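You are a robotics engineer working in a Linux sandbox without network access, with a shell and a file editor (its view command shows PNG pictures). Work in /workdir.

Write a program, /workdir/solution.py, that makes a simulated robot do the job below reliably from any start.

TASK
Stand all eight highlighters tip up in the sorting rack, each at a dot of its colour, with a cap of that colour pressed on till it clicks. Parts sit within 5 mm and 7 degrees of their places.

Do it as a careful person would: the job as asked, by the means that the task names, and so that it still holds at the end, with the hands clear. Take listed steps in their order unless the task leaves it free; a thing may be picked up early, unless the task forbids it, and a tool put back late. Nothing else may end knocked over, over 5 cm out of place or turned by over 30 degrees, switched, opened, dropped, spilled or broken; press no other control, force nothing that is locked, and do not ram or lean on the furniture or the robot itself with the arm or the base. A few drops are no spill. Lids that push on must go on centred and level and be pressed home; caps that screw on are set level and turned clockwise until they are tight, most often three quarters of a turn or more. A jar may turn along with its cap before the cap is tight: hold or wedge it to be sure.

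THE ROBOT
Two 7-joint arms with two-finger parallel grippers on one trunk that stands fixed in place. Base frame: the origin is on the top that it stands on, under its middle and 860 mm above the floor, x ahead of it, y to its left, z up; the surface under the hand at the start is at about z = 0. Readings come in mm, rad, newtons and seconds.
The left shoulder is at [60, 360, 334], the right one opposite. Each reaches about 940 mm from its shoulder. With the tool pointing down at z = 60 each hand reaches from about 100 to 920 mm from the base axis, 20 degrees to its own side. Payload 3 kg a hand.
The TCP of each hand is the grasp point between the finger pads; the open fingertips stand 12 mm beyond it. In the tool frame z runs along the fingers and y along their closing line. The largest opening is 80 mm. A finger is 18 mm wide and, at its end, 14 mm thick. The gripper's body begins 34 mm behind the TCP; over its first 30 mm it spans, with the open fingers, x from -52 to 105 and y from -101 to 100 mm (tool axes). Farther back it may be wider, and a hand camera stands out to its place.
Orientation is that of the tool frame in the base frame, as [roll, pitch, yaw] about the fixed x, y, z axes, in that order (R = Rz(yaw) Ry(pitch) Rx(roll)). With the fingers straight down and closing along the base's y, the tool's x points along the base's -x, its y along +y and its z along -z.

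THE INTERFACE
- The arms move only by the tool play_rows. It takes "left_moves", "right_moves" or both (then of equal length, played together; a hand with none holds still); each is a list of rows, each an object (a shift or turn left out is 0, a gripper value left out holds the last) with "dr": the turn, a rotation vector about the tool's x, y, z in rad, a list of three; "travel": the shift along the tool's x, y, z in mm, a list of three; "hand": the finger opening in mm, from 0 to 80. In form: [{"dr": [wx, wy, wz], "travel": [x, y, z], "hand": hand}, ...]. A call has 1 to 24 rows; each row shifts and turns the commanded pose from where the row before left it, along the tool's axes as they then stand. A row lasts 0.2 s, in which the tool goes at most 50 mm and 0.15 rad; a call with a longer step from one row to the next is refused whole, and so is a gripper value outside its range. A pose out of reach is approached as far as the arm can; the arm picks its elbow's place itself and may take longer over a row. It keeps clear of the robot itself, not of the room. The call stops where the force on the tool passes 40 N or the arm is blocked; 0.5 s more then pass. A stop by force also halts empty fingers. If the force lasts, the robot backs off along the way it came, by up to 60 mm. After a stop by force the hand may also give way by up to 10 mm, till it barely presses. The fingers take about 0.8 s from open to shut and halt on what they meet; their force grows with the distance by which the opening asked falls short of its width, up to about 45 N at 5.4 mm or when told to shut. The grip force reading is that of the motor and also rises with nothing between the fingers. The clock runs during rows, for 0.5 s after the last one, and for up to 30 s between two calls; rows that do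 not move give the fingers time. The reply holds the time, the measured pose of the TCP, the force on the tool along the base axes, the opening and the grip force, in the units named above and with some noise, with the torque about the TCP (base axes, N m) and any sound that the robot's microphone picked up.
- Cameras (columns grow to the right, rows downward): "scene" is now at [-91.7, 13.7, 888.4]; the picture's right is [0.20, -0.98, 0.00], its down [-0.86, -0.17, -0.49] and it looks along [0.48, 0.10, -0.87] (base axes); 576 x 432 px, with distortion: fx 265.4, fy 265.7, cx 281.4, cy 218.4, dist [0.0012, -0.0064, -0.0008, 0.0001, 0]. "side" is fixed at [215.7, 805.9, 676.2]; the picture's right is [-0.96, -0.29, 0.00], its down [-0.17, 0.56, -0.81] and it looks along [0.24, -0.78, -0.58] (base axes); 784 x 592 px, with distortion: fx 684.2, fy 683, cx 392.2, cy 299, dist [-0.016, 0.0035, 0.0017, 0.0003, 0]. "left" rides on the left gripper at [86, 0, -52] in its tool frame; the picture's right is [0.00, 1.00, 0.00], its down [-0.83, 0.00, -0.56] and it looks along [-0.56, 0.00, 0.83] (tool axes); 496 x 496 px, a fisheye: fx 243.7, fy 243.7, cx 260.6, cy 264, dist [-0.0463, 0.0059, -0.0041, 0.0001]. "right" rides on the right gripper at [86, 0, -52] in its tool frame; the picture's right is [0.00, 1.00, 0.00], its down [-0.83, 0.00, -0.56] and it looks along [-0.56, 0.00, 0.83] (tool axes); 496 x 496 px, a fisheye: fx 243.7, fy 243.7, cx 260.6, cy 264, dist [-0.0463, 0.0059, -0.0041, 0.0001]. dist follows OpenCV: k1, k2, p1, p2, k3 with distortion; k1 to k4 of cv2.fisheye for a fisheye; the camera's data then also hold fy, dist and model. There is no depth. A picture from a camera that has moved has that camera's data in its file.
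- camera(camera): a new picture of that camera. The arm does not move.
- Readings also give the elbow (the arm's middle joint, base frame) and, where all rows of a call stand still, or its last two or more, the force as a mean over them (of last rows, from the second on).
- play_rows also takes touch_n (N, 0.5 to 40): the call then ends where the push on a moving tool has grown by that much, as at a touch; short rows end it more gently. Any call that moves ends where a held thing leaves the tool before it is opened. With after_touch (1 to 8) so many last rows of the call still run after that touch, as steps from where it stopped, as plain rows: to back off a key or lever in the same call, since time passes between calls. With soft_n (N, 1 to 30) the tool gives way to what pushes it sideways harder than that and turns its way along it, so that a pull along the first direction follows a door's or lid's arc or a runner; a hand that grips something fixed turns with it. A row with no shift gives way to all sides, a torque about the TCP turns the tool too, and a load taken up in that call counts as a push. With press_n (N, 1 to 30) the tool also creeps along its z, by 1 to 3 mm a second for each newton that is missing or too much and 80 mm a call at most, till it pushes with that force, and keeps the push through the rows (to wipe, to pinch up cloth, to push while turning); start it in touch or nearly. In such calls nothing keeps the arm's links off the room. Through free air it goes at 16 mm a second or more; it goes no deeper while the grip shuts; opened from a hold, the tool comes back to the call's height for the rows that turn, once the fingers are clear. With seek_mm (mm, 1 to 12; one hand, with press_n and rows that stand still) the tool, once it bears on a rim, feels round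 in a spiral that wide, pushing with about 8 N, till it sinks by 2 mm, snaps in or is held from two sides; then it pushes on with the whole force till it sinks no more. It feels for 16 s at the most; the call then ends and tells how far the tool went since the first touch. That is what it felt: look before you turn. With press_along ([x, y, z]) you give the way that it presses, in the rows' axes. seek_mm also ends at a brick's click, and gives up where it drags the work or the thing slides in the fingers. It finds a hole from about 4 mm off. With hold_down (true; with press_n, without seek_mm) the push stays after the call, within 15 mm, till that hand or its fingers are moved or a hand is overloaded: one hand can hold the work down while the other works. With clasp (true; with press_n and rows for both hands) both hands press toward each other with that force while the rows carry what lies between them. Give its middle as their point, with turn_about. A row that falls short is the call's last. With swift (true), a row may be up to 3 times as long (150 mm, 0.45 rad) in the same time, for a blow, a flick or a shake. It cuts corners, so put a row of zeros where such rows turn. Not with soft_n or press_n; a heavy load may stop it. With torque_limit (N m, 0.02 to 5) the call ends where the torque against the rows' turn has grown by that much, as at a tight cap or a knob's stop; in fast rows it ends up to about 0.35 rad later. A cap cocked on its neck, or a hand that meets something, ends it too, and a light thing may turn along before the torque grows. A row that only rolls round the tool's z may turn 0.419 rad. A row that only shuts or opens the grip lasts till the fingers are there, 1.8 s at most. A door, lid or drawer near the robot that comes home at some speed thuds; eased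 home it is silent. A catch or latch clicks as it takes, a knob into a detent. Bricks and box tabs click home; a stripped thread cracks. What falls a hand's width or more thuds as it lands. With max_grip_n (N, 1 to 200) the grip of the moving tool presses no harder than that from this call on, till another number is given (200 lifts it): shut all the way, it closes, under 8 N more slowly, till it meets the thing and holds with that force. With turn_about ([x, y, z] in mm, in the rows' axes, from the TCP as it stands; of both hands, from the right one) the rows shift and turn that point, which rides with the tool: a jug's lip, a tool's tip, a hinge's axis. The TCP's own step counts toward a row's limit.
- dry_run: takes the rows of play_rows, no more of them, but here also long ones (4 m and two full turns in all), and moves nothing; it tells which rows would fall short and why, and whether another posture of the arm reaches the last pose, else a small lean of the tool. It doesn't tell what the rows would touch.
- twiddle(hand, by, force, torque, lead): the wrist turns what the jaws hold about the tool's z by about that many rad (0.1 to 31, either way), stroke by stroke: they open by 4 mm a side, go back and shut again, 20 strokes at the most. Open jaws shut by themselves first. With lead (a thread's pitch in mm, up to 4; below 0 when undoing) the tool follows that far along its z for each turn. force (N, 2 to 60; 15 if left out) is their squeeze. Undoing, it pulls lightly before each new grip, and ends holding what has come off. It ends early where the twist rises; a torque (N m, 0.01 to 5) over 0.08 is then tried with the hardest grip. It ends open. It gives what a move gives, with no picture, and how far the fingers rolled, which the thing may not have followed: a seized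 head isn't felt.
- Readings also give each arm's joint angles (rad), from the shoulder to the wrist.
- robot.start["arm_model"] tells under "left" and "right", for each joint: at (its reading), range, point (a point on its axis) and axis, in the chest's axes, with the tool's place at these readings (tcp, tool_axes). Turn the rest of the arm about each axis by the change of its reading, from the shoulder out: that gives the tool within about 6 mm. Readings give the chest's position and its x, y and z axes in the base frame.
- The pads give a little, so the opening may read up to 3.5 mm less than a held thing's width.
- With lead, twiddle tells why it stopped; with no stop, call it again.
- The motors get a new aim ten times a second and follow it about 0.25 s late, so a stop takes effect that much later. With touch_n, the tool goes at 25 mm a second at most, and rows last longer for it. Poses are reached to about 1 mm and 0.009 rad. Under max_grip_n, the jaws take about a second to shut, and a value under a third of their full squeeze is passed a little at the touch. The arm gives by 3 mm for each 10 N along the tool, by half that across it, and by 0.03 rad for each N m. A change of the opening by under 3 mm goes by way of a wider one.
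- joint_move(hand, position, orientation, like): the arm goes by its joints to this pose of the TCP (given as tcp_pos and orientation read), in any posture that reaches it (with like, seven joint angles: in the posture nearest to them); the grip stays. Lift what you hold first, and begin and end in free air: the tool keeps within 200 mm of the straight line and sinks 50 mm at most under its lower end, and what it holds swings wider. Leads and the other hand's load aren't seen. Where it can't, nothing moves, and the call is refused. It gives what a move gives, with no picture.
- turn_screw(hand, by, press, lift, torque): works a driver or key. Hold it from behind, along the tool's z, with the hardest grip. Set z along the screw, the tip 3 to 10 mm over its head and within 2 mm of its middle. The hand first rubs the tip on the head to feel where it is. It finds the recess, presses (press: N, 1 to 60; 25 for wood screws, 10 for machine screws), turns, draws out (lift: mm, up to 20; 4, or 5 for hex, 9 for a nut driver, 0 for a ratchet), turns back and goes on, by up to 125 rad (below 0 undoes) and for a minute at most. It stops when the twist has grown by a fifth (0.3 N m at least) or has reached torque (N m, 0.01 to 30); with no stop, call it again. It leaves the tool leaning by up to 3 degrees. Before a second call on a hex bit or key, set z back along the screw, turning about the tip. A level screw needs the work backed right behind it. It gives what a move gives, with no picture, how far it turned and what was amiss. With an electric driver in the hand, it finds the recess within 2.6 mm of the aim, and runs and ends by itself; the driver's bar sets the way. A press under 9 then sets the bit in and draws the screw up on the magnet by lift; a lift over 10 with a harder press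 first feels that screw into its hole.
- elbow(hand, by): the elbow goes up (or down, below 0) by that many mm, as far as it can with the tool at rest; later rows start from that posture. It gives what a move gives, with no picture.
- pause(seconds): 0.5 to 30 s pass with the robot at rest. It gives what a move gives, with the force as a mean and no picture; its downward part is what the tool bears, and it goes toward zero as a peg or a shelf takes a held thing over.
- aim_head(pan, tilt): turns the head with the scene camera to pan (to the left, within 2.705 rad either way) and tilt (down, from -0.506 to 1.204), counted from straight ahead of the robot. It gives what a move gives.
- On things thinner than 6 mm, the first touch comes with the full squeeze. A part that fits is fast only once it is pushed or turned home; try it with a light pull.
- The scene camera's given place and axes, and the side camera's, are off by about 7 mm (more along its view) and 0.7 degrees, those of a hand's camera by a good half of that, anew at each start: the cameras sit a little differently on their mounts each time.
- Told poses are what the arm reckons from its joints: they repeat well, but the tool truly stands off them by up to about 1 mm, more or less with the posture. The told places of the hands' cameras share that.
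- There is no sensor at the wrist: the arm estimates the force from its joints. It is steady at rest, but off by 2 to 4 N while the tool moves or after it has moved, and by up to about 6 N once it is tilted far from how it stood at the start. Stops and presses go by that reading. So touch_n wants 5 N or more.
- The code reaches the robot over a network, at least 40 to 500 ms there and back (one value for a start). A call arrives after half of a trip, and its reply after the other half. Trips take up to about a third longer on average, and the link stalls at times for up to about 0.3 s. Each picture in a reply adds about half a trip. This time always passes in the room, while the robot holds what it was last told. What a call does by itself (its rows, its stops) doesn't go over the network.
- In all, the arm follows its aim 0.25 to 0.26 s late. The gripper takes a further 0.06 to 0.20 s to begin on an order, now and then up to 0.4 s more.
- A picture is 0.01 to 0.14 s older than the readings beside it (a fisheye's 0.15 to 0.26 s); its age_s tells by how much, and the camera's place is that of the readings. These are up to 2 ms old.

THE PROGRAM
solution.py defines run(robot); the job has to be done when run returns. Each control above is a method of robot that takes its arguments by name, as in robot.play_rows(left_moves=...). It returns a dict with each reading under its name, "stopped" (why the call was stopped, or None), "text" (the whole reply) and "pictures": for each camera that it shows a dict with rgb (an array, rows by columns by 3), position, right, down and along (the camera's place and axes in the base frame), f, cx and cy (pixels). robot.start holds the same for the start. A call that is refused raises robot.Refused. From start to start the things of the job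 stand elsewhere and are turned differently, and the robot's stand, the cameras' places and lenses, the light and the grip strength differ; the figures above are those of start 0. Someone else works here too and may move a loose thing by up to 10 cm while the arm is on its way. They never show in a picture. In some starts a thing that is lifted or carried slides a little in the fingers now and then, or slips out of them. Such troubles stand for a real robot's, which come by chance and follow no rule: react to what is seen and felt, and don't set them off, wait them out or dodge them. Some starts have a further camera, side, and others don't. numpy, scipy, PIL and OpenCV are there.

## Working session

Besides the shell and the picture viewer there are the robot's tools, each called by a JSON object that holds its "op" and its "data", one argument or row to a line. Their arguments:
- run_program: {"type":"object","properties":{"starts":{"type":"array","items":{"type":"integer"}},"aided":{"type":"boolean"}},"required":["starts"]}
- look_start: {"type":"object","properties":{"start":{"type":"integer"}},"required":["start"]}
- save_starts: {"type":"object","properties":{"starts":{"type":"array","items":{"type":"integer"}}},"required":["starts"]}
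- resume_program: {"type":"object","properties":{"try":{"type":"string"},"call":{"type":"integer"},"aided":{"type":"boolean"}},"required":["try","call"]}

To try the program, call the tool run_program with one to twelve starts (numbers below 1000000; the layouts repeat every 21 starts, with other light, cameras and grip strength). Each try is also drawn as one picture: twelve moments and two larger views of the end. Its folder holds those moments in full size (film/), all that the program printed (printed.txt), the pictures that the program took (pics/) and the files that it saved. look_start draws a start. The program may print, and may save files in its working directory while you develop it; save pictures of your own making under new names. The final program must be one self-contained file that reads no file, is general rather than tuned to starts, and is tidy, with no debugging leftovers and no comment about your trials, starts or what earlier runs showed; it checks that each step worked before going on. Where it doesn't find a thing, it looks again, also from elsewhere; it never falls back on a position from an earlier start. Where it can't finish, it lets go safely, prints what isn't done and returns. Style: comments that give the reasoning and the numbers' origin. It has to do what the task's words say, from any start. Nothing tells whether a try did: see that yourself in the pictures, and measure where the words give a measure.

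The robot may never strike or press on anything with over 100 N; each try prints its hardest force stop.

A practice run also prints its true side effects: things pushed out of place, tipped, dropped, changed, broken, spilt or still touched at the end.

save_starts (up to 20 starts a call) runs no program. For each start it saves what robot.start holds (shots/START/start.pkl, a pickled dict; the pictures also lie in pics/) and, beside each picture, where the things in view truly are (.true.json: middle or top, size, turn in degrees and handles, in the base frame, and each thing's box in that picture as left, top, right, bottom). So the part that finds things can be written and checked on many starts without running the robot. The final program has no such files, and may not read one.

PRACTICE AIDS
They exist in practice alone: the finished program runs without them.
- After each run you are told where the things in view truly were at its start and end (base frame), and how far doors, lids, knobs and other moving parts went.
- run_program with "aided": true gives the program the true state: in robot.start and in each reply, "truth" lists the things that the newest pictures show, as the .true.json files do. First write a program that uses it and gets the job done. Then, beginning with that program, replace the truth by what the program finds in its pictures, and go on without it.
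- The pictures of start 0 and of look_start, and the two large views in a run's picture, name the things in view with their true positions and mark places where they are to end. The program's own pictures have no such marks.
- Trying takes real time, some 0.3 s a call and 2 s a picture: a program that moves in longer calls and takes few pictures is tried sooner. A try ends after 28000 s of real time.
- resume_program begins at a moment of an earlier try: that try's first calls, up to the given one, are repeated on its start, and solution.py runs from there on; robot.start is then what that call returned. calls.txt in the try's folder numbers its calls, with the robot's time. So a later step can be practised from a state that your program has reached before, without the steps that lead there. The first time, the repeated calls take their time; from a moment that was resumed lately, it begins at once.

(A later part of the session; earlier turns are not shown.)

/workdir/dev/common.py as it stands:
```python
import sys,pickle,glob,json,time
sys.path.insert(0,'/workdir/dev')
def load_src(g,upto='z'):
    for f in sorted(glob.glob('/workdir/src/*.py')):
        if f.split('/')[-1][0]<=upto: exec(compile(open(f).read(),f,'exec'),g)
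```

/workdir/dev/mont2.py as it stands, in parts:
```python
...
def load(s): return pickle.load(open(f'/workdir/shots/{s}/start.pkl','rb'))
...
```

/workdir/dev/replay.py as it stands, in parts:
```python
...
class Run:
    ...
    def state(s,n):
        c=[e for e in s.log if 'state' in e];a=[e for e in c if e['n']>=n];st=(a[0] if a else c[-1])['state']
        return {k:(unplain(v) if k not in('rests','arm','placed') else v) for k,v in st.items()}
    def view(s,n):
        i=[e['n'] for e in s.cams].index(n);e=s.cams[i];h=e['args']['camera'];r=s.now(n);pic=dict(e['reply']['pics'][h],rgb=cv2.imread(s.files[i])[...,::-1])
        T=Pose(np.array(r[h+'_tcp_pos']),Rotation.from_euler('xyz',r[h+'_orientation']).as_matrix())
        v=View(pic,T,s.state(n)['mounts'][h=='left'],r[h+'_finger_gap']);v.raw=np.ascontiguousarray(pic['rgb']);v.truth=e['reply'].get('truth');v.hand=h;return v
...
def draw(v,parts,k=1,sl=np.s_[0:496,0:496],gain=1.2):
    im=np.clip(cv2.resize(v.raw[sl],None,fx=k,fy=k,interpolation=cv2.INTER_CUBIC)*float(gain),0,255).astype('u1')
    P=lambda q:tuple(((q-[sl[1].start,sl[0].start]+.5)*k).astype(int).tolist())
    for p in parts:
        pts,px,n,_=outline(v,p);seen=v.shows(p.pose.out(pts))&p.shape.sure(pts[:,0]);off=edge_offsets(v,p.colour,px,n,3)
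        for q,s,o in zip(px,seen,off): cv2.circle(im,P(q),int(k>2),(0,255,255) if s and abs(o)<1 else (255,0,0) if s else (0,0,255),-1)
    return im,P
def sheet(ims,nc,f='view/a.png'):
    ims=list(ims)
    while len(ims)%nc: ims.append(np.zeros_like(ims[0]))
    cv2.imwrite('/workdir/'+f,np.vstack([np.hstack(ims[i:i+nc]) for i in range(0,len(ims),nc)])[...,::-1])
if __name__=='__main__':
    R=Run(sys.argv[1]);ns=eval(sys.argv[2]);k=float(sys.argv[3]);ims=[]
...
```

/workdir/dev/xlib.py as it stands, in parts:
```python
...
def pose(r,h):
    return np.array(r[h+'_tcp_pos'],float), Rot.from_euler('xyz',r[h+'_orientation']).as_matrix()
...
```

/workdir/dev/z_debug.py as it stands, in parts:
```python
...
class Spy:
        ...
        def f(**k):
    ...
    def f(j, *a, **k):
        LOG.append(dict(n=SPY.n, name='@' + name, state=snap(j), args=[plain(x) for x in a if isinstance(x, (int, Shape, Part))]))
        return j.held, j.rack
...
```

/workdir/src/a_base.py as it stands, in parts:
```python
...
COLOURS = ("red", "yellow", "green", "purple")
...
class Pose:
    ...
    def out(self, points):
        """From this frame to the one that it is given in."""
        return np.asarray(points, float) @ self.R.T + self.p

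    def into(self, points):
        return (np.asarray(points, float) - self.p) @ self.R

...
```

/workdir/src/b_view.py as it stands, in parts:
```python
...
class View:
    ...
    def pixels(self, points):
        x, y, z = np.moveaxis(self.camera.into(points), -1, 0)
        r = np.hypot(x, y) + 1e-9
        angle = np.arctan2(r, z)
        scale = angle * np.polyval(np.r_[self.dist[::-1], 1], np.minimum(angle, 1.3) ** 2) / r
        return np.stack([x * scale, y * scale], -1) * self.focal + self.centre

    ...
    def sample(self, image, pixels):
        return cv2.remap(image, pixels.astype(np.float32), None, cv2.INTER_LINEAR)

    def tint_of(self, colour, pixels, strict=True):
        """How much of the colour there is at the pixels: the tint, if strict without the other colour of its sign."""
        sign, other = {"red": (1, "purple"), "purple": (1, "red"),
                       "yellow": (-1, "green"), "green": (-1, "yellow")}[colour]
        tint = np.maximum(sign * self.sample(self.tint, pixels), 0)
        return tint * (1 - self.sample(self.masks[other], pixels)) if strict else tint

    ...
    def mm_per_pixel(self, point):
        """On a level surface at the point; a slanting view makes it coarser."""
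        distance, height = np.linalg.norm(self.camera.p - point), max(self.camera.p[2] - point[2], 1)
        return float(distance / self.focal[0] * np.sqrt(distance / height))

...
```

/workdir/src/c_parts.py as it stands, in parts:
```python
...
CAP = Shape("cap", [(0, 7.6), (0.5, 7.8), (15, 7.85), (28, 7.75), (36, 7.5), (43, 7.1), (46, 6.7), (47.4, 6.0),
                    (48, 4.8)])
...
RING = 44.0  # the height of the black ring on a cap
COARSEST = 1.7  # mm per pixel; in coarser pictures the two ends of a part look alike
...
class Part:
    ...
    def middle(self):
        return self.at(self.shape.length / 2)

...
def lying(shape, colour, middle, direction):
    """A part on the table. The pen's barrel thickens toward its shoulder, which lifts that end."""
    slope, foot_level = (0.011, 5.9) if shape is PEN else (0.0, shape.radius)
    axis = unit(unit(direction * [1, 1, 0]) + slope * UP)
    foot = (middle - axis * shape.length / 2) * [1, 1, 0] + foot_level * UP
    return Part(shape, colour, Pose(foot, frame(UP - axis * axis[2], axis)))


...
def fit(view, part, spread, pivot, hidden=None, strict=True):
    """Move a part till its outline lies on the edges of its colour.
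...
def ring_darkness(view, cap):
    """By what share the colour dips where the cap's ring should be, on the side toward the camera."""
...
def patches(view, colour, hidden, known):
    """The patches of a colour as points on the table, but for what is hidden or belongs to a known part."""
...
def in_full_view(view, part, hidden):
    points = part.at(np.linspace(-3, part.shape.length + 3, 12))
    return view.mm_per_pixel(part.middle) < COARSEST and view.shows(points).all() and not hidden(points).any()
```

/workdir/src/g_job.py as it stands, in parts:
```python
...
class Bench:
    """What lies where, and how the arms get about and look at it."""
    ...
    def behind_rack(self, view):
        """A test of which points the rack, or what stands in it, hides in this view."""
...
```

```bash
cd /workdir && cat runs/020_start18/printed.txt | cut -c1-200; cat dev/events.py | head -40
```

```text
[7 7s] rack found
[22 32s] cal True right [84.7, 2.3, -56.6] [0.0, -0.1, 0.3] rack [479.7, -149.8] 90.0
[38 57s] cal True left [83.7, -0.1, -54.4] [-0.2, -0.0, 0.3] rack [480.0, -150.2] 89.9
[38 57s] search ['green', 'purple', 'red', 'yellow']
[56 82s] surveyed 16 parts
faults {6: 'entry', 3: 'carry', 1: 'carry', 2: 'wait'}
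[56 82s] purple pen l [308, -31] h85 l0.17 g24
[78 120s] purple cap l [433, 109] h26 l0.17 g34
[89 139s] *** DROP carry purple cap [364.8, -28.5, 137.2]
  heard 90 thud
    odd: []
Hole 1: (injected) the thing left the hand
[91 142s] recover
[96 149s] purple cap r [260, 238] h26 l0.17 g29
[118 187s] yellow pen r [307, 157] h85 l0.17 g24
[129 204s] *** DROP wait yellow pen [322.1, 16.6, 198.5]
  heard 130 thud
    odd: []
Hole 2: (injected) the thing left the hand
[131 207s] recover
[135 211s] yellow pen l [534, 249] h85 l0.17 g24
[156 248s] yellow cap l [212, -15] h18 l0.17 g34
Hole 2: there is no room for the fingers beside the yellow cap
[161 258s] recover
[165 266s] yellow cap l [420, 230] h26 l0.08 g29
[176 286s] *** DROP carry yellow cap [395.3, 23.6, 231.7]
  heard 177 thud
    odd: []
Hole 2: (injected) the thing left the hand
[178 288s] recover
[182 294s] yellow cap l [422, -202] h12 l0.3 g47 k0.5 B
[193 310s] lay down yellow cap
[200 321s] yellow cap l [339, 22] h26 l0.17 g34
   rack [6.6, 0.0] 4
[219 358s] red pen l [482, 168] h85 l0.17 g24
   foot [0.3, -0.5, 41.8] F [-1.8, 0.1, -1.7]  stopped in row 11 (left hand): the force on the tool changed
   foot [-0.2, -0.8, 42.3] F [-1.8, 0.4, 0.9]  stopped in row 7 (left hand): the force on the tool changed 
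   foot [-0.7, -0.4, 42.1] F [-1.3, -1.9, -1.5]  stopped in row 8 (left hand): the force on the tool changed 
[245 400s] red cap l [440, 297] h18 l0.17 g34
[264 435s] green pen r [218, 187] h85 l0.17 g24
[281 464s] *** DROP entry 1.0 green pen [484.9, -156.9, 146.7]
    odd: []
Hole 4: (injected) the thing left the hand
[283 467s] recover
[294 481s] inspect [3] [1]
[294 481s] green cap r [351, 123] h26 l0.17 g34
Hole 4: the green cap does not lie as it was seen before
[298 489s] recover
[302 494s] green cap r [351, 127] h26 l0.17 g34
Hole 4: the green cap does not lie as it was seen before
[305 500s] recover
[309 507s] green cap r [350, 123] h26 l0.17 g34
[328 538s] yellow pen r [221, -11] h20 l-0.3 g24
[338 550s] lay down yellow pen
[345 561s] yellow pen r [481, 167] h85 l0.17 g24
[364 589s] yellow cap l [206, -16] h26 l0.17 g34
  REFUSED 376 joint_move it found no way there; nothing moved
[386 629s] purple pen l [482, 27] h103 l-0.3 g24 B
   held d[-1.9, -1.3, 11.7] a7.4 sh0.95 gap8.3 err[1.7, 0.4, 1.1]
[396 644s] lay down purple pen
[403 655s] green pen r [385, 207] h85 l0.17 g24
[425 695s] green cap l [482, 280] h26 l0.17 g34
[446 733s] purple pen l [485, 169] h85 l0.17 g24
[467 767s] purple cap l [259, -161] h26 l0.08 g34
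[487 799s] red pen r [336, 92] h85 l0.17 g24
   foot [0.1, 1.1, 41.9] F [-0.5, -3.7, -0.9]  stopped in row 11 (right hand): the force on the tool change
   foot [2.5, -1.5, 43.6] F [-1.0, -3.0, 0.0]  stopped in row 7 (right hand): the force on the tool changed
[511 838s] red cap r [319, 284] h26 l0.08 g34
[535 876s] inspect [0, 1, 2, 3, 4, 5, 6, 7] [2, 2, 2, 2, 2, 2, 2, 2]
All eight highlighters stand capped in the rack.
from replay import *
def events(name):
    R=Run(name);prev=None;now=None;rel=None
    for e in R.log:
        if 'reply' not in e or not e['reply'].get('truth'): continue
        r=e['reply']
        if e['name']!='camera': now=r
        T=r['truth'];C=np.array([t['centre'] for t in T]);held=None
        for h in('left','right'):
            tool=Pose(np.array(now[h+'_tcp_pos']),Rotation.from_euler('xyz',now[h+'_orientation']).as_matrix())
            if 6<now[h+'_finger_gap']<21 and now[h+'_grasp_force']>10:
                i=np.linalg.norm(C-tool.p,axis=1).argmin()
                if np.linalg.norm(C[i]-tool.p)<70: held=(i,tool.into(C[i]),tool.p)
        if held and rel is not None and np.linalg.norm(held[1]-rel)>2.6: print(name,e['n'],e['name'],'in hand',T[held[0]]['name'][12:],np.round(rel,1),'->',np.round(held[1],1),'at',np.round(held[2]),T[held[0]]['tilt'],r.get('stopped'))
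        if prev is not None and len(prev[0])==len(C) and e['name']!='camera':
            for i in range(len(C)):
                d=np.linalg.norm(C[i]-prev[0][i])
                if d>5 and not(held and held[0]==i): print(name,e['n'],e['name'],'moved',T[i]['name'][12:],prev[0][i],'->',C[i],'(was held)' if prev[1]==i else '',r.get('stopped'),r.get('heard'))
        prev=C,held and held[0];rel=held and held[1]
for n in sys.argv[1:]: events(n)
```

```bash
cd /workdir && cat > dev/t40.py <<'E'
from replay import *
R=Run('020_start18');ims=[]
for n in [e['n'] for e in R.cams if 294<e['n']<314]:
    v=R.view(n);st=R.state(n+.5);st0=R.state(n-.5)
    tr=[t for t in v.truth if 'cap' in t['name'] and np.linalg.norm(np.array(t['centre'])[:2]-[351,125])<20]
    ps=[p for p in st['parts'] if np.linalg.norm(p.middle[:2]-[351,125])<20]
    print(n,v.hand,v.camera.p,[(t['centre'],t['turn'],t['tilt']) for t in tr],[(p.middle,p.axis,round(p.grain,2)) for p in ps])
    if not ps: continue
    for sign in(1,-1):
        part=lying(*ps[0].kind,ps[0].middle,sign*ps[0].axis);f=fit(v,part,(10,5,.01,1e-4,.2),24)
        print('    ',f.part.middle,f.part.axis,round(f.share,2),round(ring_darkness(v,f.part),2))
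    c=v.pixels(ps[0].middle).astype(int);sl=np.s_[max(c[1]-50,0):max(c[1]-50,0)+100,c[0]-50:c[0]+50]
    im,P=draw(v,ps,4,sl);cv2.putText(im,str(n),(3,18),0,.6,(255,255,0),1);ims.append(im)
sheet(ims,3)
E
python dev/t40.py
```

```text
Traceback (most recent call last):
  File "/workdir/dev/t40.py", line 7, in <module>
    print(n,v.hand,v.camera.p,[(t['centre'],t['turn'],t['tilt']) for t in tr],[(p.middle,p.axis,round(p.grain,2)) for p in ps])
                                            ~^^^^^^^^
KeyError: 'turn'
```

View /workdir/view/a.png

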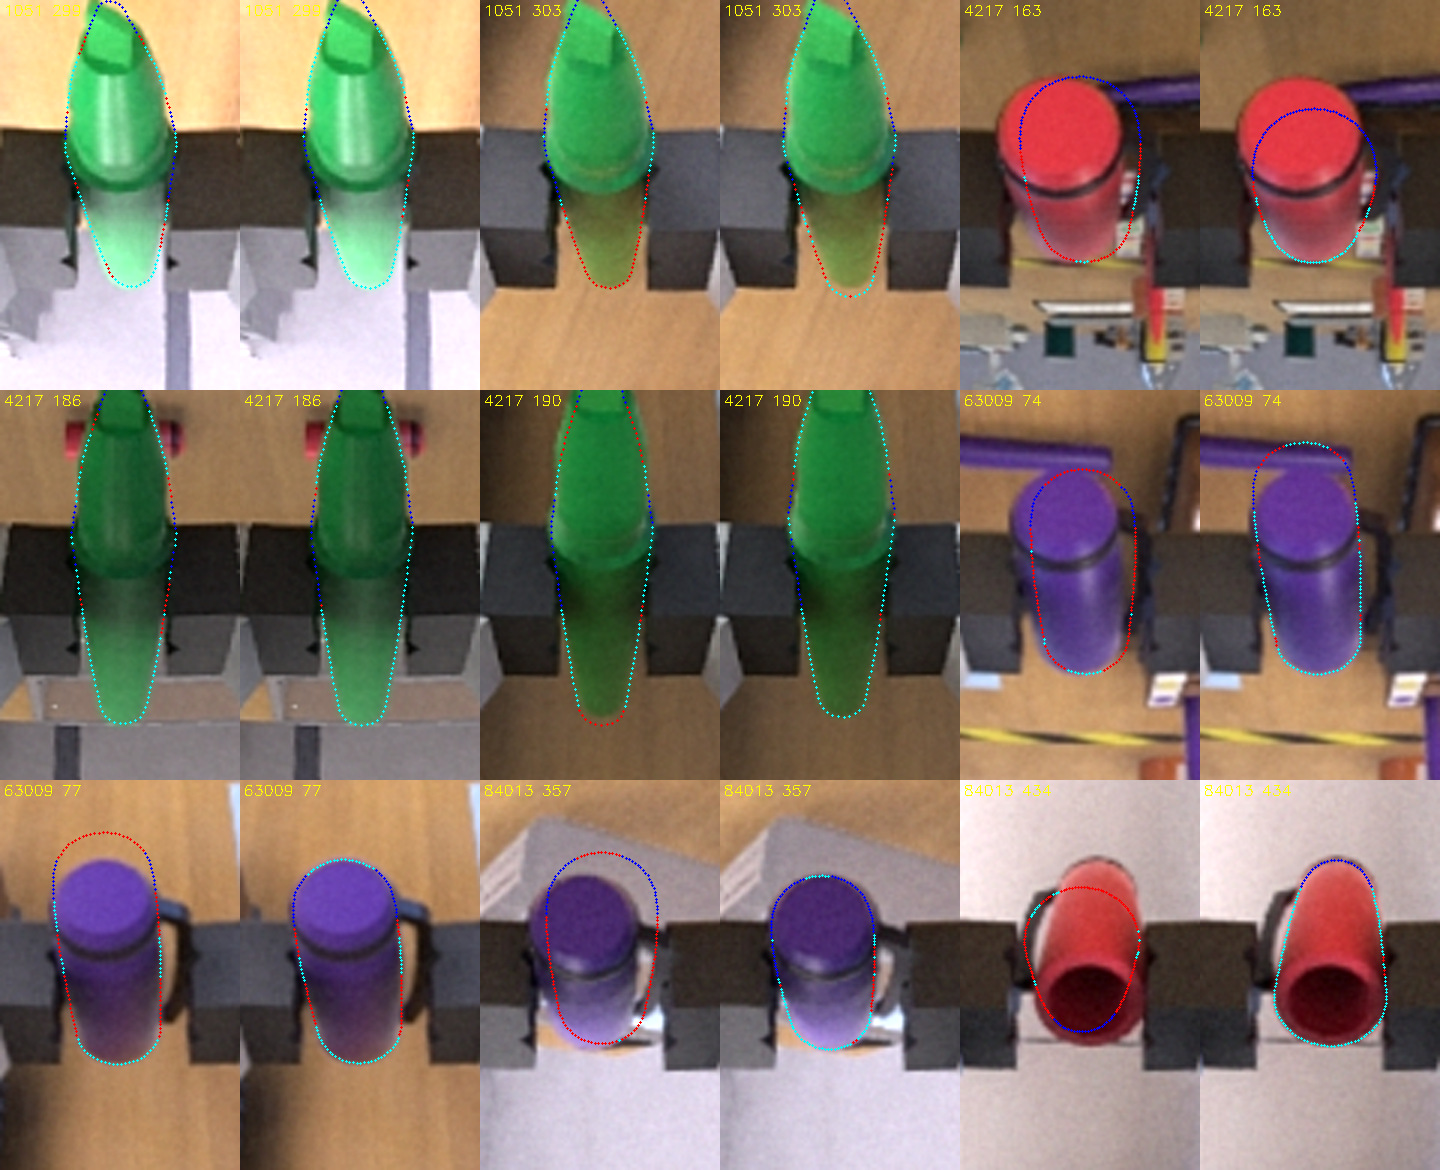

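```bash
cd /workdir && sed -i "s/(t\['centre'\],t\['turn'\],t\['tilt'\])/{k:x for k,x in t.items() if k in('centre','tilt','yaw','turn_deg')}/" dev/t40.py && python dev/t40.py
```

```text
298 right [341.98  26.87 156.17] [{'centre': [348.0, 123.0, 8.0], 'yaw': 0.0, 'tilt': 90}] [(array([350.67, 127.  ,   7.85]), array([ 0.07,  1.  , -0.  ]), 0.81)]
     [350.67 127.     7.85] [ 0.07  1.   -0.  ] 0.76 0.69
     [350.52 124.36   7.85] [-0.06 -1.    0.  ] 0.69 0.75
302 right [350.05 119.2  259.75] [{'centre': [348.0, 123.0, 8.0], 'yaw': 0.0, 'tilt': 90}] [(array([350.67, 127.  ,   7.85]), array([ 0.07,  1.  , -0.  ]), 0.81)]
     [350.85 129.12   7.85] [0.06 1.   0.  ] 0.8 0.98
     [350.47 123.02   7.85] [-0.06 -1.   -0.  ] 0.98 0.65
305 right [359.01 222.86 156.57] [{'centre': [348.0, 123.0, 8.0], 'yaw': 0.0, 'tilt': 90}] [(array([349.9 , 123.09,   7.85]), array([-0.06, -1.  , -0.  ]), 0.81)]
     [349.9  123.09   7.85] [-0.06 -1.   -0.  ] 0.84 0.94
     [349.99 125.07   7.85] [0.07 1.   0.  ] 0.65 0.03
309 right [349.81 130.52 260.02] [{'centre': [348.0, 123.0, 8.0], 'yaw': 0.0, 'tilt': 90}] [(array([349.9 , 123.09,   7.85]), array([-0.06, -1.  , -0.  ]), 0.81)]
     [350.48 123.27   7.85] [-0.06 -1.   -0.  ] 0.99 0.66
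     [350.48 123.71   7.85] [0.06 1.   0.  ] 0.9 0.07
312 right [341.33  27.07 155.98] [{'centre': [348.0, 123.0, 8.0], 'yaw': 0.0, 'tilt': 90}] []
```

View /workdir/view/a.png

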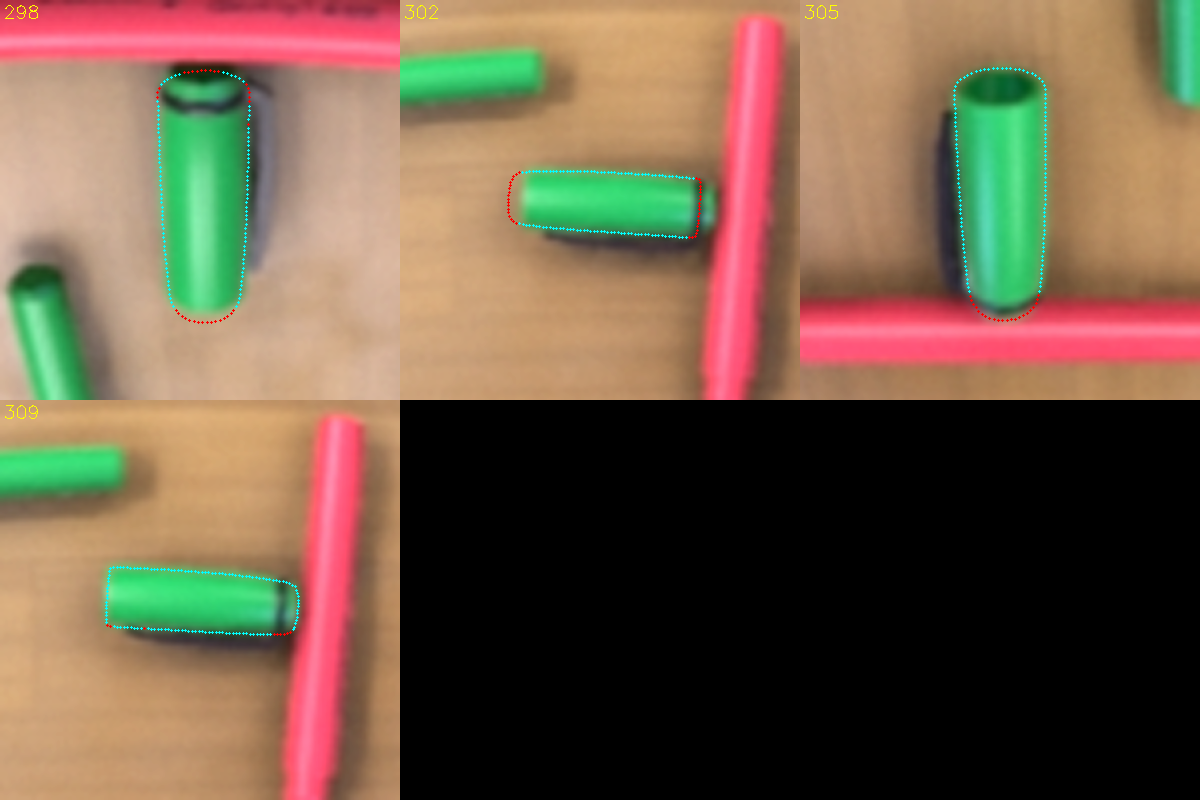

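```bash
cd /workdir && nproc && cat dev/common.py && cat > dev/t41.py <<'E'
from replay import *
from multiprocessing import Pool
def dips(view,cap):
    eye=cap.pose.into(view.camera.p);around=np.arctan2(eye[2],eye[1])+np.linspace(-.7,.7,7)
    h=np.array([RING-10,RING-7,RING-1,RING,RING+1])
    pts=np.stack(np.broadcast_arrays(h[:,None],7.1*np.cos(around),7.1*np.sin(around)),-1);px=view.pixels(cap.pose.out(pts))
    t=view.tint_of(cap.colour,px).mean(1);l=view.sample(view.light,px).mean(1);m=view.sample(view.rgb.max(2),px).mean(1);r=view.sample(np.ascontiguousarray(view.rgb[...,0]),px).mean(1)
    return [1-x[2:].min()/(x[:2].mean()+1e-6) for x in(t,l,m)]
def job(name):
    R=Run(name);rec=[]
    for e in R.cams:
        n=e['n'];st=R.state(n+.5)
        if st['rack'] is None or n<42: continue
        v=R.view(n)
        b=type('B',(),dict(rack=st['rack'],standing={i for i in range(8) if st['done'][i]}))()
        hidden=Bench.behind_rack(b,v)
        for colour in COLOURS:
            for points in patches(v,colour,hidden,()):
                d=np.linalg.eigh(np.cov(points.T))[1][:,2];al=(points-points.mean(0))@d;mid=points.mean(0)+d*(al.min()+al.max())/2
                if v.mm_per_pixel(mid)<COARSEST and .7<np.ptp(al)/48<1.5:
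                    o=[]
                    for s in(1,-1):
                        f=fit(v,lying(CAP,colour,mid,s*d),(10,5,.01,1e-4,.2),24,hidden);o.append((f.part.middle,f.part.axis,f.share,*dips(v,f.part)))
                    if max(o[0][2],o[1][2])>.7 and in_full_view(v,f.part,hidden): rec.append((name,n,colour,v.mm_per_pixel(mid),o))
    return rec
if __name__=='__main__':
    names=[d.split('/')[-1] for d in sorted(glob.glob('/workdir/runs/01[789]_*')+glob.glob('/workdir/runs/020_*'))]
    with Pool(4) as p: out=p.map(job,names)
    pickle.dump(out,open('/workdir/dev/t41.pkl','wb'))
E
time python dev/t41.py
```

```text
2
import sys,pickle,glob,json,time
sys.path.insert(0,'/workdir/dev')
def load_src(g,upto='z'):
    for f in sorted(glob.glob('/workdir/src/*.py')):
        if f.split('/')[-1][0]<=upto: exec(compile(open(f).read(),f,'exec'),g)
real	1m21.444s
user	2m36.132s
sys	0m1.860s
```

```bash
cd /workdir && cat > dev/t42.py <<'E'
import pickle,numpy as np
np.set_printoptions(suppress=True,precision=2,linewidth=170)
out=pickle.load(open('/workdir/dev/t41.pkl','rb'))
rows=[]
for rec in out:
    groups=[]
    for r in rec:
        mid=(r[4][0][0]+r[4][1][0])/2;ax=r[4][0][1]
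        g=next((g for g in groups if g['c']==r[2] and np.linalg.norm(g['m']-mid)<9 and abs(g['a']@ax)>.97),None)
        if g is None: g=dict(c=r[2],m=mid,a=ax,r=[]);groups.append(g)
        o=r[4] if g['a']@ax>0 else r[4][::-1];g['r'].append((r,o))
    for g in groups:
        if len(g['r'])<4: continue
        s=np.sign(np.median([o[0][2]+o[0][3]-o[1][2]-o[1][3] for r,o in g['r']]))
        for r,o in g['r']:
            o=o if s>0 else o[::-1];rows.append((r,np.array([o[0][2:],o[1][2:]])))
A=np.array([a for r,a in rows]);print(len(A))
for name,f in dict(now=lambda a:a[...,0]+a[...,1],light=lambda a:a[...,0]+a[...,2],mx=lambda a:a[...,0]+a[...,3],minl=lambda a:a[...,0]+np.clip(np.minimum(a[...,1],a[...,2]),0,1),minm=lambda a:a[...,0]+np.clip(np.minimum(a[...,1],a[...,3]),0,1),
   minm2=lambda a:a[...,0]+2*np.clip(np.minimum(a[...,1],a[...,3]),0,1),minl2=lambda a:a[...,0]+2*np.clip(np.minimum(a[...,1],a[...,2]),0,1),l2=lambda a:a[...,0]+2*a[...,2],prod=lambda a:a[...,0]+a[...,1]+2*a[...,2],
   prod2=lambda a:2*a[...,0]+a[...,1]+a[...,2],share=lambda a:a[...,0]).items():
    m=f(A);m=m[:,0]-m[:,1];print(name,'wrong',(m<0).sum(),'pct',np.percentile(m,[0,.2,1,5,50]),'rel',(m<0.15*np.median(m)).sum())
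for r,a in rows:
    if a[0,0]+a[0,1]-a[1,0]-a[1,1]<0.1: print(r[:3],round(r[3],2),a[0],a[1],np.linalg.norm(r[4][0][0]-r[4][1][0]).round(1))
E
python dev/t42.py
```

```text
1998
now wrong 50 pct [-1125060.64       -0.19       -0.06        0.14        0.65] rel 84
light wrong 160 pct [-1.18 -0.63 -0.33 -0.08  0.47] rel 228
mx wrong 70 pct [-0.84 -0.5  -0.17  0.04  0.51] rel 137
minl wrong 84 pct [-0.79 -0.51 -0.2   0.02  0.46] rel 141
minm wrong 37 pct [-0.79 -0.38 -0.08  0.1   0.51] rel 83
minm2 wrong 50 pct [-1.45 -0.67 -0.2   0.1   0.93] rel 121
minl2 wrong 117 pct [-1.45 -0.9  -0.47 -0.03  0.83] rel 192
l2 wrong 212 pct [-2.24 -1.11 -0.71 -0.23  0.84] rel 271
prod wrong 80 pct [-1125060.26       -1.36       -0.56        0.09        1.38] rel 154
prod2 wrong 26 pct [-1125060.42       -0.78       -0.14        0.3         1.09] rel 51
share wrong 52 pct [-0.31 -0.12 -0.06  0.02  0.09] rel 77
('017_start27', 96, 'purple') 1.64 [1.   0.41 0.3  0.32] [ 0.9   0.53 -0.07  0.12] 3.7
('017_start27', 129, 'purple') 1.33 [0.97 0.49 0.33 0.37] [ 0.91  0.5  -0.02  0.14] 3.3
('017_start27', 187, 'purple') 1.5 [0.94 0.49 0.38 0.42] [ 0.86  0.48 -0.01  0.13] 3.1
('017_start43', 48, 'green') 1.46 [0.79 0.51 0.23 0.33] [0.81 0.47 0.58 0.53] 3.8
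('017_start43', 219, 'purple') 1.53 [0.99 0.39 0.3  0.33] [ 0.89  0.56 -0.08  0.1 ] 3.5
('017_start43', 225, 'purple') 1.53 [1.   0.4  0.3  0.33] [ 0.94  0.52 -0.06  0.11] 3.2
('017_start43', 276, 'purple') 1.67 [0.72 0.43 0.31 0.34] [ 0.73  0.41 -0.02  0.09] 2.6
('017_start43', 282, 'purple') 1.64 [0.87 0.44 0.31 0.34] [ 0.86  0.4  -0.04  0.07] 2.5
('017_start43', 394, 'purple') 1.62 [1.   0.36 0.32 0.34] [ 0.92  0.5  -0.03  0.12] 2.8
('017_start43', 426, 'purple') 1.63 [1.   0.39 0.34 0.36] [ 0.94  0.48 -0.02  0.12] 2.8
('017_start43', 458, 'purple') 1.62 [1.   0.32 0.31 0.32] [ 0.89  0.49 -0.04  0.11] 2.7
('017_start43', 490, 'purple') 1.62 [1.   0.38 0.34 0.35] [ 0.86  0.51 -0.03  0.13] 2.7
('017_start43', 522, 'purple') 1.61 [1.   0.34 0.32 0.33] [ 0.92  0.48 -0.02  0.13] 2.7
('017_start43', 554, 'purple') 1.62 [1.   0.36 0.32 0.34] [ 0.86  0.53 -0.05  0.12] 2.7
('017_start43', 586, 'purple') 1.62 [1.   0.35 0.32 0.33] [ 0.91  0.52 -0.05  0.12] 2.8
('017_start43', 618, 'purple') 1.62 [1.   0.34 0.34 0.34] [ 0.86  0.48 -0.03  0.12] 2.7
('017_start43', 650, 'purple') 1.61 [1.   0.36 0.34 0.35] [ 0.86  0.47 -0.02  0.12] 2.7
('017_start43', 682, 'purple') 1.62 [1.   0.37 0.31 0.33] [ 0.94  0.54 -0.07  0.11] 2.9
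('017_start43', 714, 'purple') 1.62 [1.   0.37 0.33 0.34] [ 0.91  0.52 -0.05  0.12] 2.8
('017_start43', 746, 'purple') 1.62 [1.   0.35 0.33 0.34] [ 0.88  0.49 -0.03  0.12] 2.7
('017_start43', 778, 'purple') 1.63 [1.   0.33 0.32 0.33] [ 0.93  0.48 -0.04  0.11] 2.8
('017_start43', 810, 'purple') 1.63 [1.   0.37 0.32 0.33] [ 0.91  0.49 -0.04  0.12] 2.7
('017_start43', 842, 'purple') 1.62 [1.   0.38 0.34 0.35] [ 0.86  0.53 -0.04  0.13] 2.7
('017_start43', 874, 'purple') 1.62 [1.   0.34 0.32 0.33] [ 0.98  0.51 -0.04  0.12] 2.8
('017_start43', 906, 'purple') 1.62 [1.   0.35 0.31 0.33] [ 0.88  0.49 -0.04  0.12] 2.7
('017_start43', 938, 'purple') 1.61 [1.   0.39 0.34 0.36] [ 0.94  0.48 -0.02  0.13] 2.8
('017_start43', 970, 'purple') 1.62 [1.   0.37 0.33 0.34] [ 0.91  0.49 -0.03  0.12] 2.7
('017_start43', 1002, 'purple') 1.62 [1.   0.38 0.33 0.35] [ 0.89  0.46 -0.02  0.13] 2.7
('017_start43', 1034, 'purple') 1.62 [1.   0.35 0.33 0.33] [ 0.88  0.49 -0.04  0.12] 2.7
('017_start43', 1066, 'purple') 1.63 [1.   0.35 0.32 0.33] [ 0.9   0.48 -0.03  0.12] 2.8
('017_start43', 1098, 'purple') 1.62 [1.   0.33 0.31 0.32] [ 0.94  0.5  -0.04  0.12] 2.7
('017_start43', 1130, 'purple') 1.62 [1.   0.37 0.33 0.34] [ 0.89  0.53 -0.05  0.13] 2.8
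('018_start1051', 197, 'purple') 1.53 [1.   0.38 0.31 0.33] [ 0.91  0.49 -0.05  0.12] 3.5
('018_start1051', 203, 'purple') 1.51 [1.   0.4  0.34 0.36] [ 0.96  0.47 -0.02  0.13] 3.1
('018_start1051', 217, 'purple') 1.49 [0.96 0.42 0.34 0.36] [ 0.84  0.53 -0.07  0.11] 3.4
('018_start1051', 223, 'purple') 1.49 [1.   0.43 0.34 0.37] [ 0.98  0.5  -0.02  0.13] 3.2
('018_start2111', 167, 'purple') 1.69 [0.77 0.17 0.14 0.16] [0.68 0.45 0.72 0.67] 2.1
('018_start3155', 45, 'green') 1.55 [0.78 0.43 0.28 0.33] [0.82 0.54 0.58 0.56] 3.5
('018_start3155', 179, 'purple') 1.4 [0.91 0.44 0.36 0.39] [0.87 0.39 0.17 0.3 ] 2.8
('018_start3155', 220, 'purple') 1.51 [0.99 0.4  0.32 0.35] [0.93 0.41 0.26 0.37] 3.1
('018_start4217', 48, 'green') 1.52 [0.89 0.41 0.23 0.3 ] [0.86 0.5  0.68 0.6 ] 2.9
('018_start4217', 180, 'purple') 1.62 [0.95 0.45 0.36 0.39] [ 0.91  0.46 -0.04  0.1 ] 3.2
('018_start4217', 186, 'purple') 1.6 [0.98 0.41 0.34 0.36] [ 0.88  0.46 -0.02  0.12] 2.9
('019_start10502', 252, 'purple') 1.38 [0.92 0.39 0.22 0.26] [ 0.92  0.51 -0.01  0.21] 3.2
('019_start10502', 258, 'purple') 1.4 [0.97 0.36 0.22 0.25] [ 0.94  0.47 -0.01  0.21] 3.0
('019_start10502', 291, 'purple') 1.59 [0.93 0.41 0.2  0.23] [0.88 0.51 0.03 0.22] 3.6
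('019_start10502', 297, 'purple') 1.56 [1.   0.43 0.24 0.29] [ 0.96  0.48 -0.    0.18] 3.3
('019_start10502', 194, 'red') 1.42 [       0.73 -1125060.62        0.15        0.16] [ 0.69  0.05 -0.04 -0.02] 1.0
('019_start21003', 276, 'purple') 1.39 [0.98 0.44 0.32 0.36] [ 0.86  0.48 -0.02  0.12] 2.8
('019_start31504', 45, 'green') 1.54 [0.91 0.44 0.2  0.28] [0.86 0.43 0.6  0.54] 2.8
('019_start31504', 101, 'purple') 1.35 [0.82 0.36 0.24 0.3 ] [0.79 0.55 0.7  0.67] 3.7
('019_start31504', 221, 'purple') 1.7 [0.71 0.41 0.27 0.32] [ 0.79  0.34 -0.01  0.12] 2.7
('019_start31504', 268, 'purple') 1.33 [0.98 0.41 0.31 0.35] [0.91 0.39 0.06 0.19] 2.6
('019_start42007', 47, 'green') 1.54 [0.72 0.47 0.16 0.26] [0.81 0.43 0.53 0.49] 3.6
('019_start42007', 50, 'purple') 1.7 [0.84 0.37 0.14 0.24] [0.83 0.33 0.44 0.42] 2.7
('019_start63009', 44, 'green') 1.52 [0.72 0.52 0.22 0.3 ] [0.83 0.54 0.62 0.59] 4.6
('019_start63009', 214, 'purple') 1.42 [0.96 0.45 0.35 0.37] [ 0.87  0.49 -0.06  0.09] 3.2
('019_start63009', 220, 'purple') 1.41 [1.   0.42 0.33 0.35] [ 0.93  0.43 -0.02  0.1 ] 3.0
('019_start84013', 49, 'green') 1.57 [0.79 0.47 0.34 0.39] [ 0.79  0.38 -0.03  0.04] 1.6
('019_start84013', 99, 'purple') 1.53 [1.   0.38 0.28 0.3 ] [ 0.97  0.52 -0.07  0.09] 3.5
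('019_start84013', 105, 'purple') 1.54 [0.73 0.42 0.35 0.36] [ 0.71  0.48 -0.02  0.09] 2.9
('019_start84013', 191, 'purple') 1.47 [0.82 0.43 0.34 0.36] [ 0.79  0.4  -0.    0.08] 2.2
('019_start84013', 211, 'purple') 1.46 [1.   0.41 0.34 0.36] [ 0.82  0.5  -0.02  0.12] 2.8
('019_start84013', 264, 'purple') 1.41 [1.   0.43 0.33 0.36] [ 0.89  0.49 -0.06  0.1 ] 3.3
('020_start15', 176, 'yellow') 1.32 [0.99 0.44 0.44 0.42] [0.92 0.4  0.12 0.11] 3.0
('020_start15', 55, 'green') 1.67 [0.99 0.45 0.37 0.4 ] [ 0.88  0.47 -0.05  0.08] 2.5
('020_start16', 211, 'yellow') 1.64 [0.81 0.47 0.32 0.31] [0.83 0.62 0.62 0.57] 3.9
('020_start16', 304, 'green') 1.5 [0.79 0.47 0.25 0.33] [0.86 0.6  0.69 0.65] 4.0
('020_start16', 94, 'purple') 1.52 [1.   0.41 0.31 0.33] [0.93 0.44 0.23 0.34] 3.4
('020_start16', 100, 'purple') 1.5 [1.   0.39 0.34 0.36] [0.87 0.43 0.1  0.26] 3.1
('020_start18', 96, 'green') 1.3 [0.91 0.55 0.4  0.46] [ 0.91  0.5  -0.03  0.09] 1.9
('020_start18', 298, 'green') 0.81 [0.69 0.75 0.42 0.55] [ 0.76  0.69 -0.05  0.11] 2.6
('020_start18', 312, 'green') 0.81 [0.69 0.81 0.48 0.61] [ 0.74  0.68 -0.04  0.13] 3.0
('020_start18', 47, 'purple') 1.41 [ 0.72  0.85 -0.37 -0.02] [0.84 0.67 0.69 0.7 ] 9.8
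('020_start18', 108, 'red') 1.57 [0.83 0.36 0.24 0.26] [0.82 0.33 0.41 0.37] 2.6
('020_start18', 302, 'green') 1.53 [0.72 0.58 0.2  0.29] [0.87 0.6  0.68 0.65] 4.9
('020_start18', 309, 'green') 1.49 [0.8  0.41 0.21 0.28] [0.87 0.57 0.66 0.63] 3.6
('020_start19', 288, 'purple') 1.67 [1.   0.41 0.25 0.29] [ 0.98  0.47 -0.02  0.12] 3.5
('020_start19', 294, 'purple') 1.65 [1.   0.37 0.3  0.33] [ 0.97  0.48 -0.02  0.14] 3.1
('020_start20', 45, 'red') 1.49 [0.71 0.67 0.25 0.32] [0.84 0.46 0.58 0.52] 6.5
('020_start20', 148, 'purple') 1.5 [0.99 0.4  0.31 0.33] [ 0.87  0.49 -0.04  0.12] 3.5
('020_start20', 154, 'purple') 1.49 [0.97 0.46 0.35 0.38] [ 0.97  0.48 -0.01  0.14] 3.1
('020_start20', 232, 'purple') 1.42 [0.96 0.45 0.33 0.35] [ 0.91  0.42 -0.04  0.08] 3.1
('020_start20', 238, 'purple') 1.43 [0.96 0.44 0.38 0.39] [ 0.91  0.45 -0.01  0.11] 2.7
('020_start20', 107, 'purple') 1.33 [0.7  0.48 0.19 0.32] [0.83 0.57 0.79 0.75] 3.8
```

```bash
cd /workdir && cat >> dev/t42.py <<'E'
print('----')
G=np.array([r[3] for r,a in rows]);A[...,1]=A[...,1].clip(0,1)
for ws in(1,2,3):
  for name,f in dict(t=lambda a:a[...,1],minm=lambda a:np.minimum(a[...,1],a[...,3]),mean=lambda a:(a[...,1]+a[...,3])/2,mix=lambda a:(a[...,1]+np.minimum(a[...,1],a[...,3]))/2,cap=lambda a:np.minimum(np.minimum(a[...,1],a[...,3]),.35),cap2=lambda a:np.minimum(np.minimum(a[...,1],a[...,3]),.3*1.5/G[:,None])).items():
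    m=ws*A[...,0]+f(A);m=m[:,0]-m[:,1];print(ws,name,'wrong',(m<0).sum(),'fine:',(G<1).sum(),np.percentile(m[G<1],[0,.5,2,50]),'all',np.percentile(m,[0,.5,2,50]))
E
python dev/t42.py | sed -n '/----/,$p'
```

```text
----
1 t wrong 50 fine: 710 [-0.    0.43  0.55  0.8 ] all [-0.23 -0.12 -0.02  0.65]
1 minm wrong 37 fine: 710 [0.18 0.37 0.44 0.68] all [-0.8  -0.25  0.01  0.51]
1 mean wrong 21 fine: 710 [0.19 0.42 0.52 0.73] all [-0.39 -0.21  0.08  0.58]
1 mix wrong 21 fine: 710 [0.19 0.43 0.52 0.74] all [-0.37 -0.19  0.1   0.58]
1 cap wrong 33 fine: 710 [0.17 0.25 0.31 0.44] all [-0.49 -0.1   0.03  0.39]
1 cap2 wrong 23 fine: 710 [0.18 0.37 0.44 0.62] all [-0.46 -0.07  0.04  0.43]
2 t wrong 30 fine: 710 [-0.07  0.45  0.64  0.92] all [-0.35 -0.12  0.03  0.73]
2 minm wrong 31 fine: 710 [0.08 0.4  0.52 0.8 ] all [-0.92 -0.3   0.05  0.6 ]
2 mean wrong 23 fine: 710 [0.12 0.43 0.6  0.86] all [-0.52 -0.25  0.12  0.66]
2 mix wrong 21 fine: 710 [0.12 0.43 0.6  0.86] all [-0.49 -0.24  0.14  0.66]
2 cap wrong 25 fine: 710 [0.08 0.22 0.38 0.56] all [-0.61 -0.22  0.06  0.48]
2 cap2 wrong 22 fine: 710 [0.08 0.35 0.5  0.73] all [-0.58 -0.17  0.07  0.52]
3 t wrong 29 fine: 710 [-0.13  0.46  0.71  1.04] all [-0.48 -0.18  0.07  0.82]
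3 minm wrong 27 fine: 710 [-0.02  0.36  0.58  0.91] all [-1.05 -0.42  0.07  0.69]
3 mean wrong 22 fine: 710 [0.06 0.4  0.66 0.97] all [-0.64 -0.35  0.13  0.74]
3 mix wrong 20 fine: 710 [0.06 0.4  0.66 0.97] all [-0.61 -0.32  0.15  0.75]
3 cap wrong 23 fine: 710 [-0.02  0.18  0.4   0.68] all [-0.73 -0.29  0.08  0.56]
3 cap2 wrong 23 fine: 710 [-0.02  0.33  0.54  0.85] all [-0.7  -0.24  0.09  0.6 ]
```

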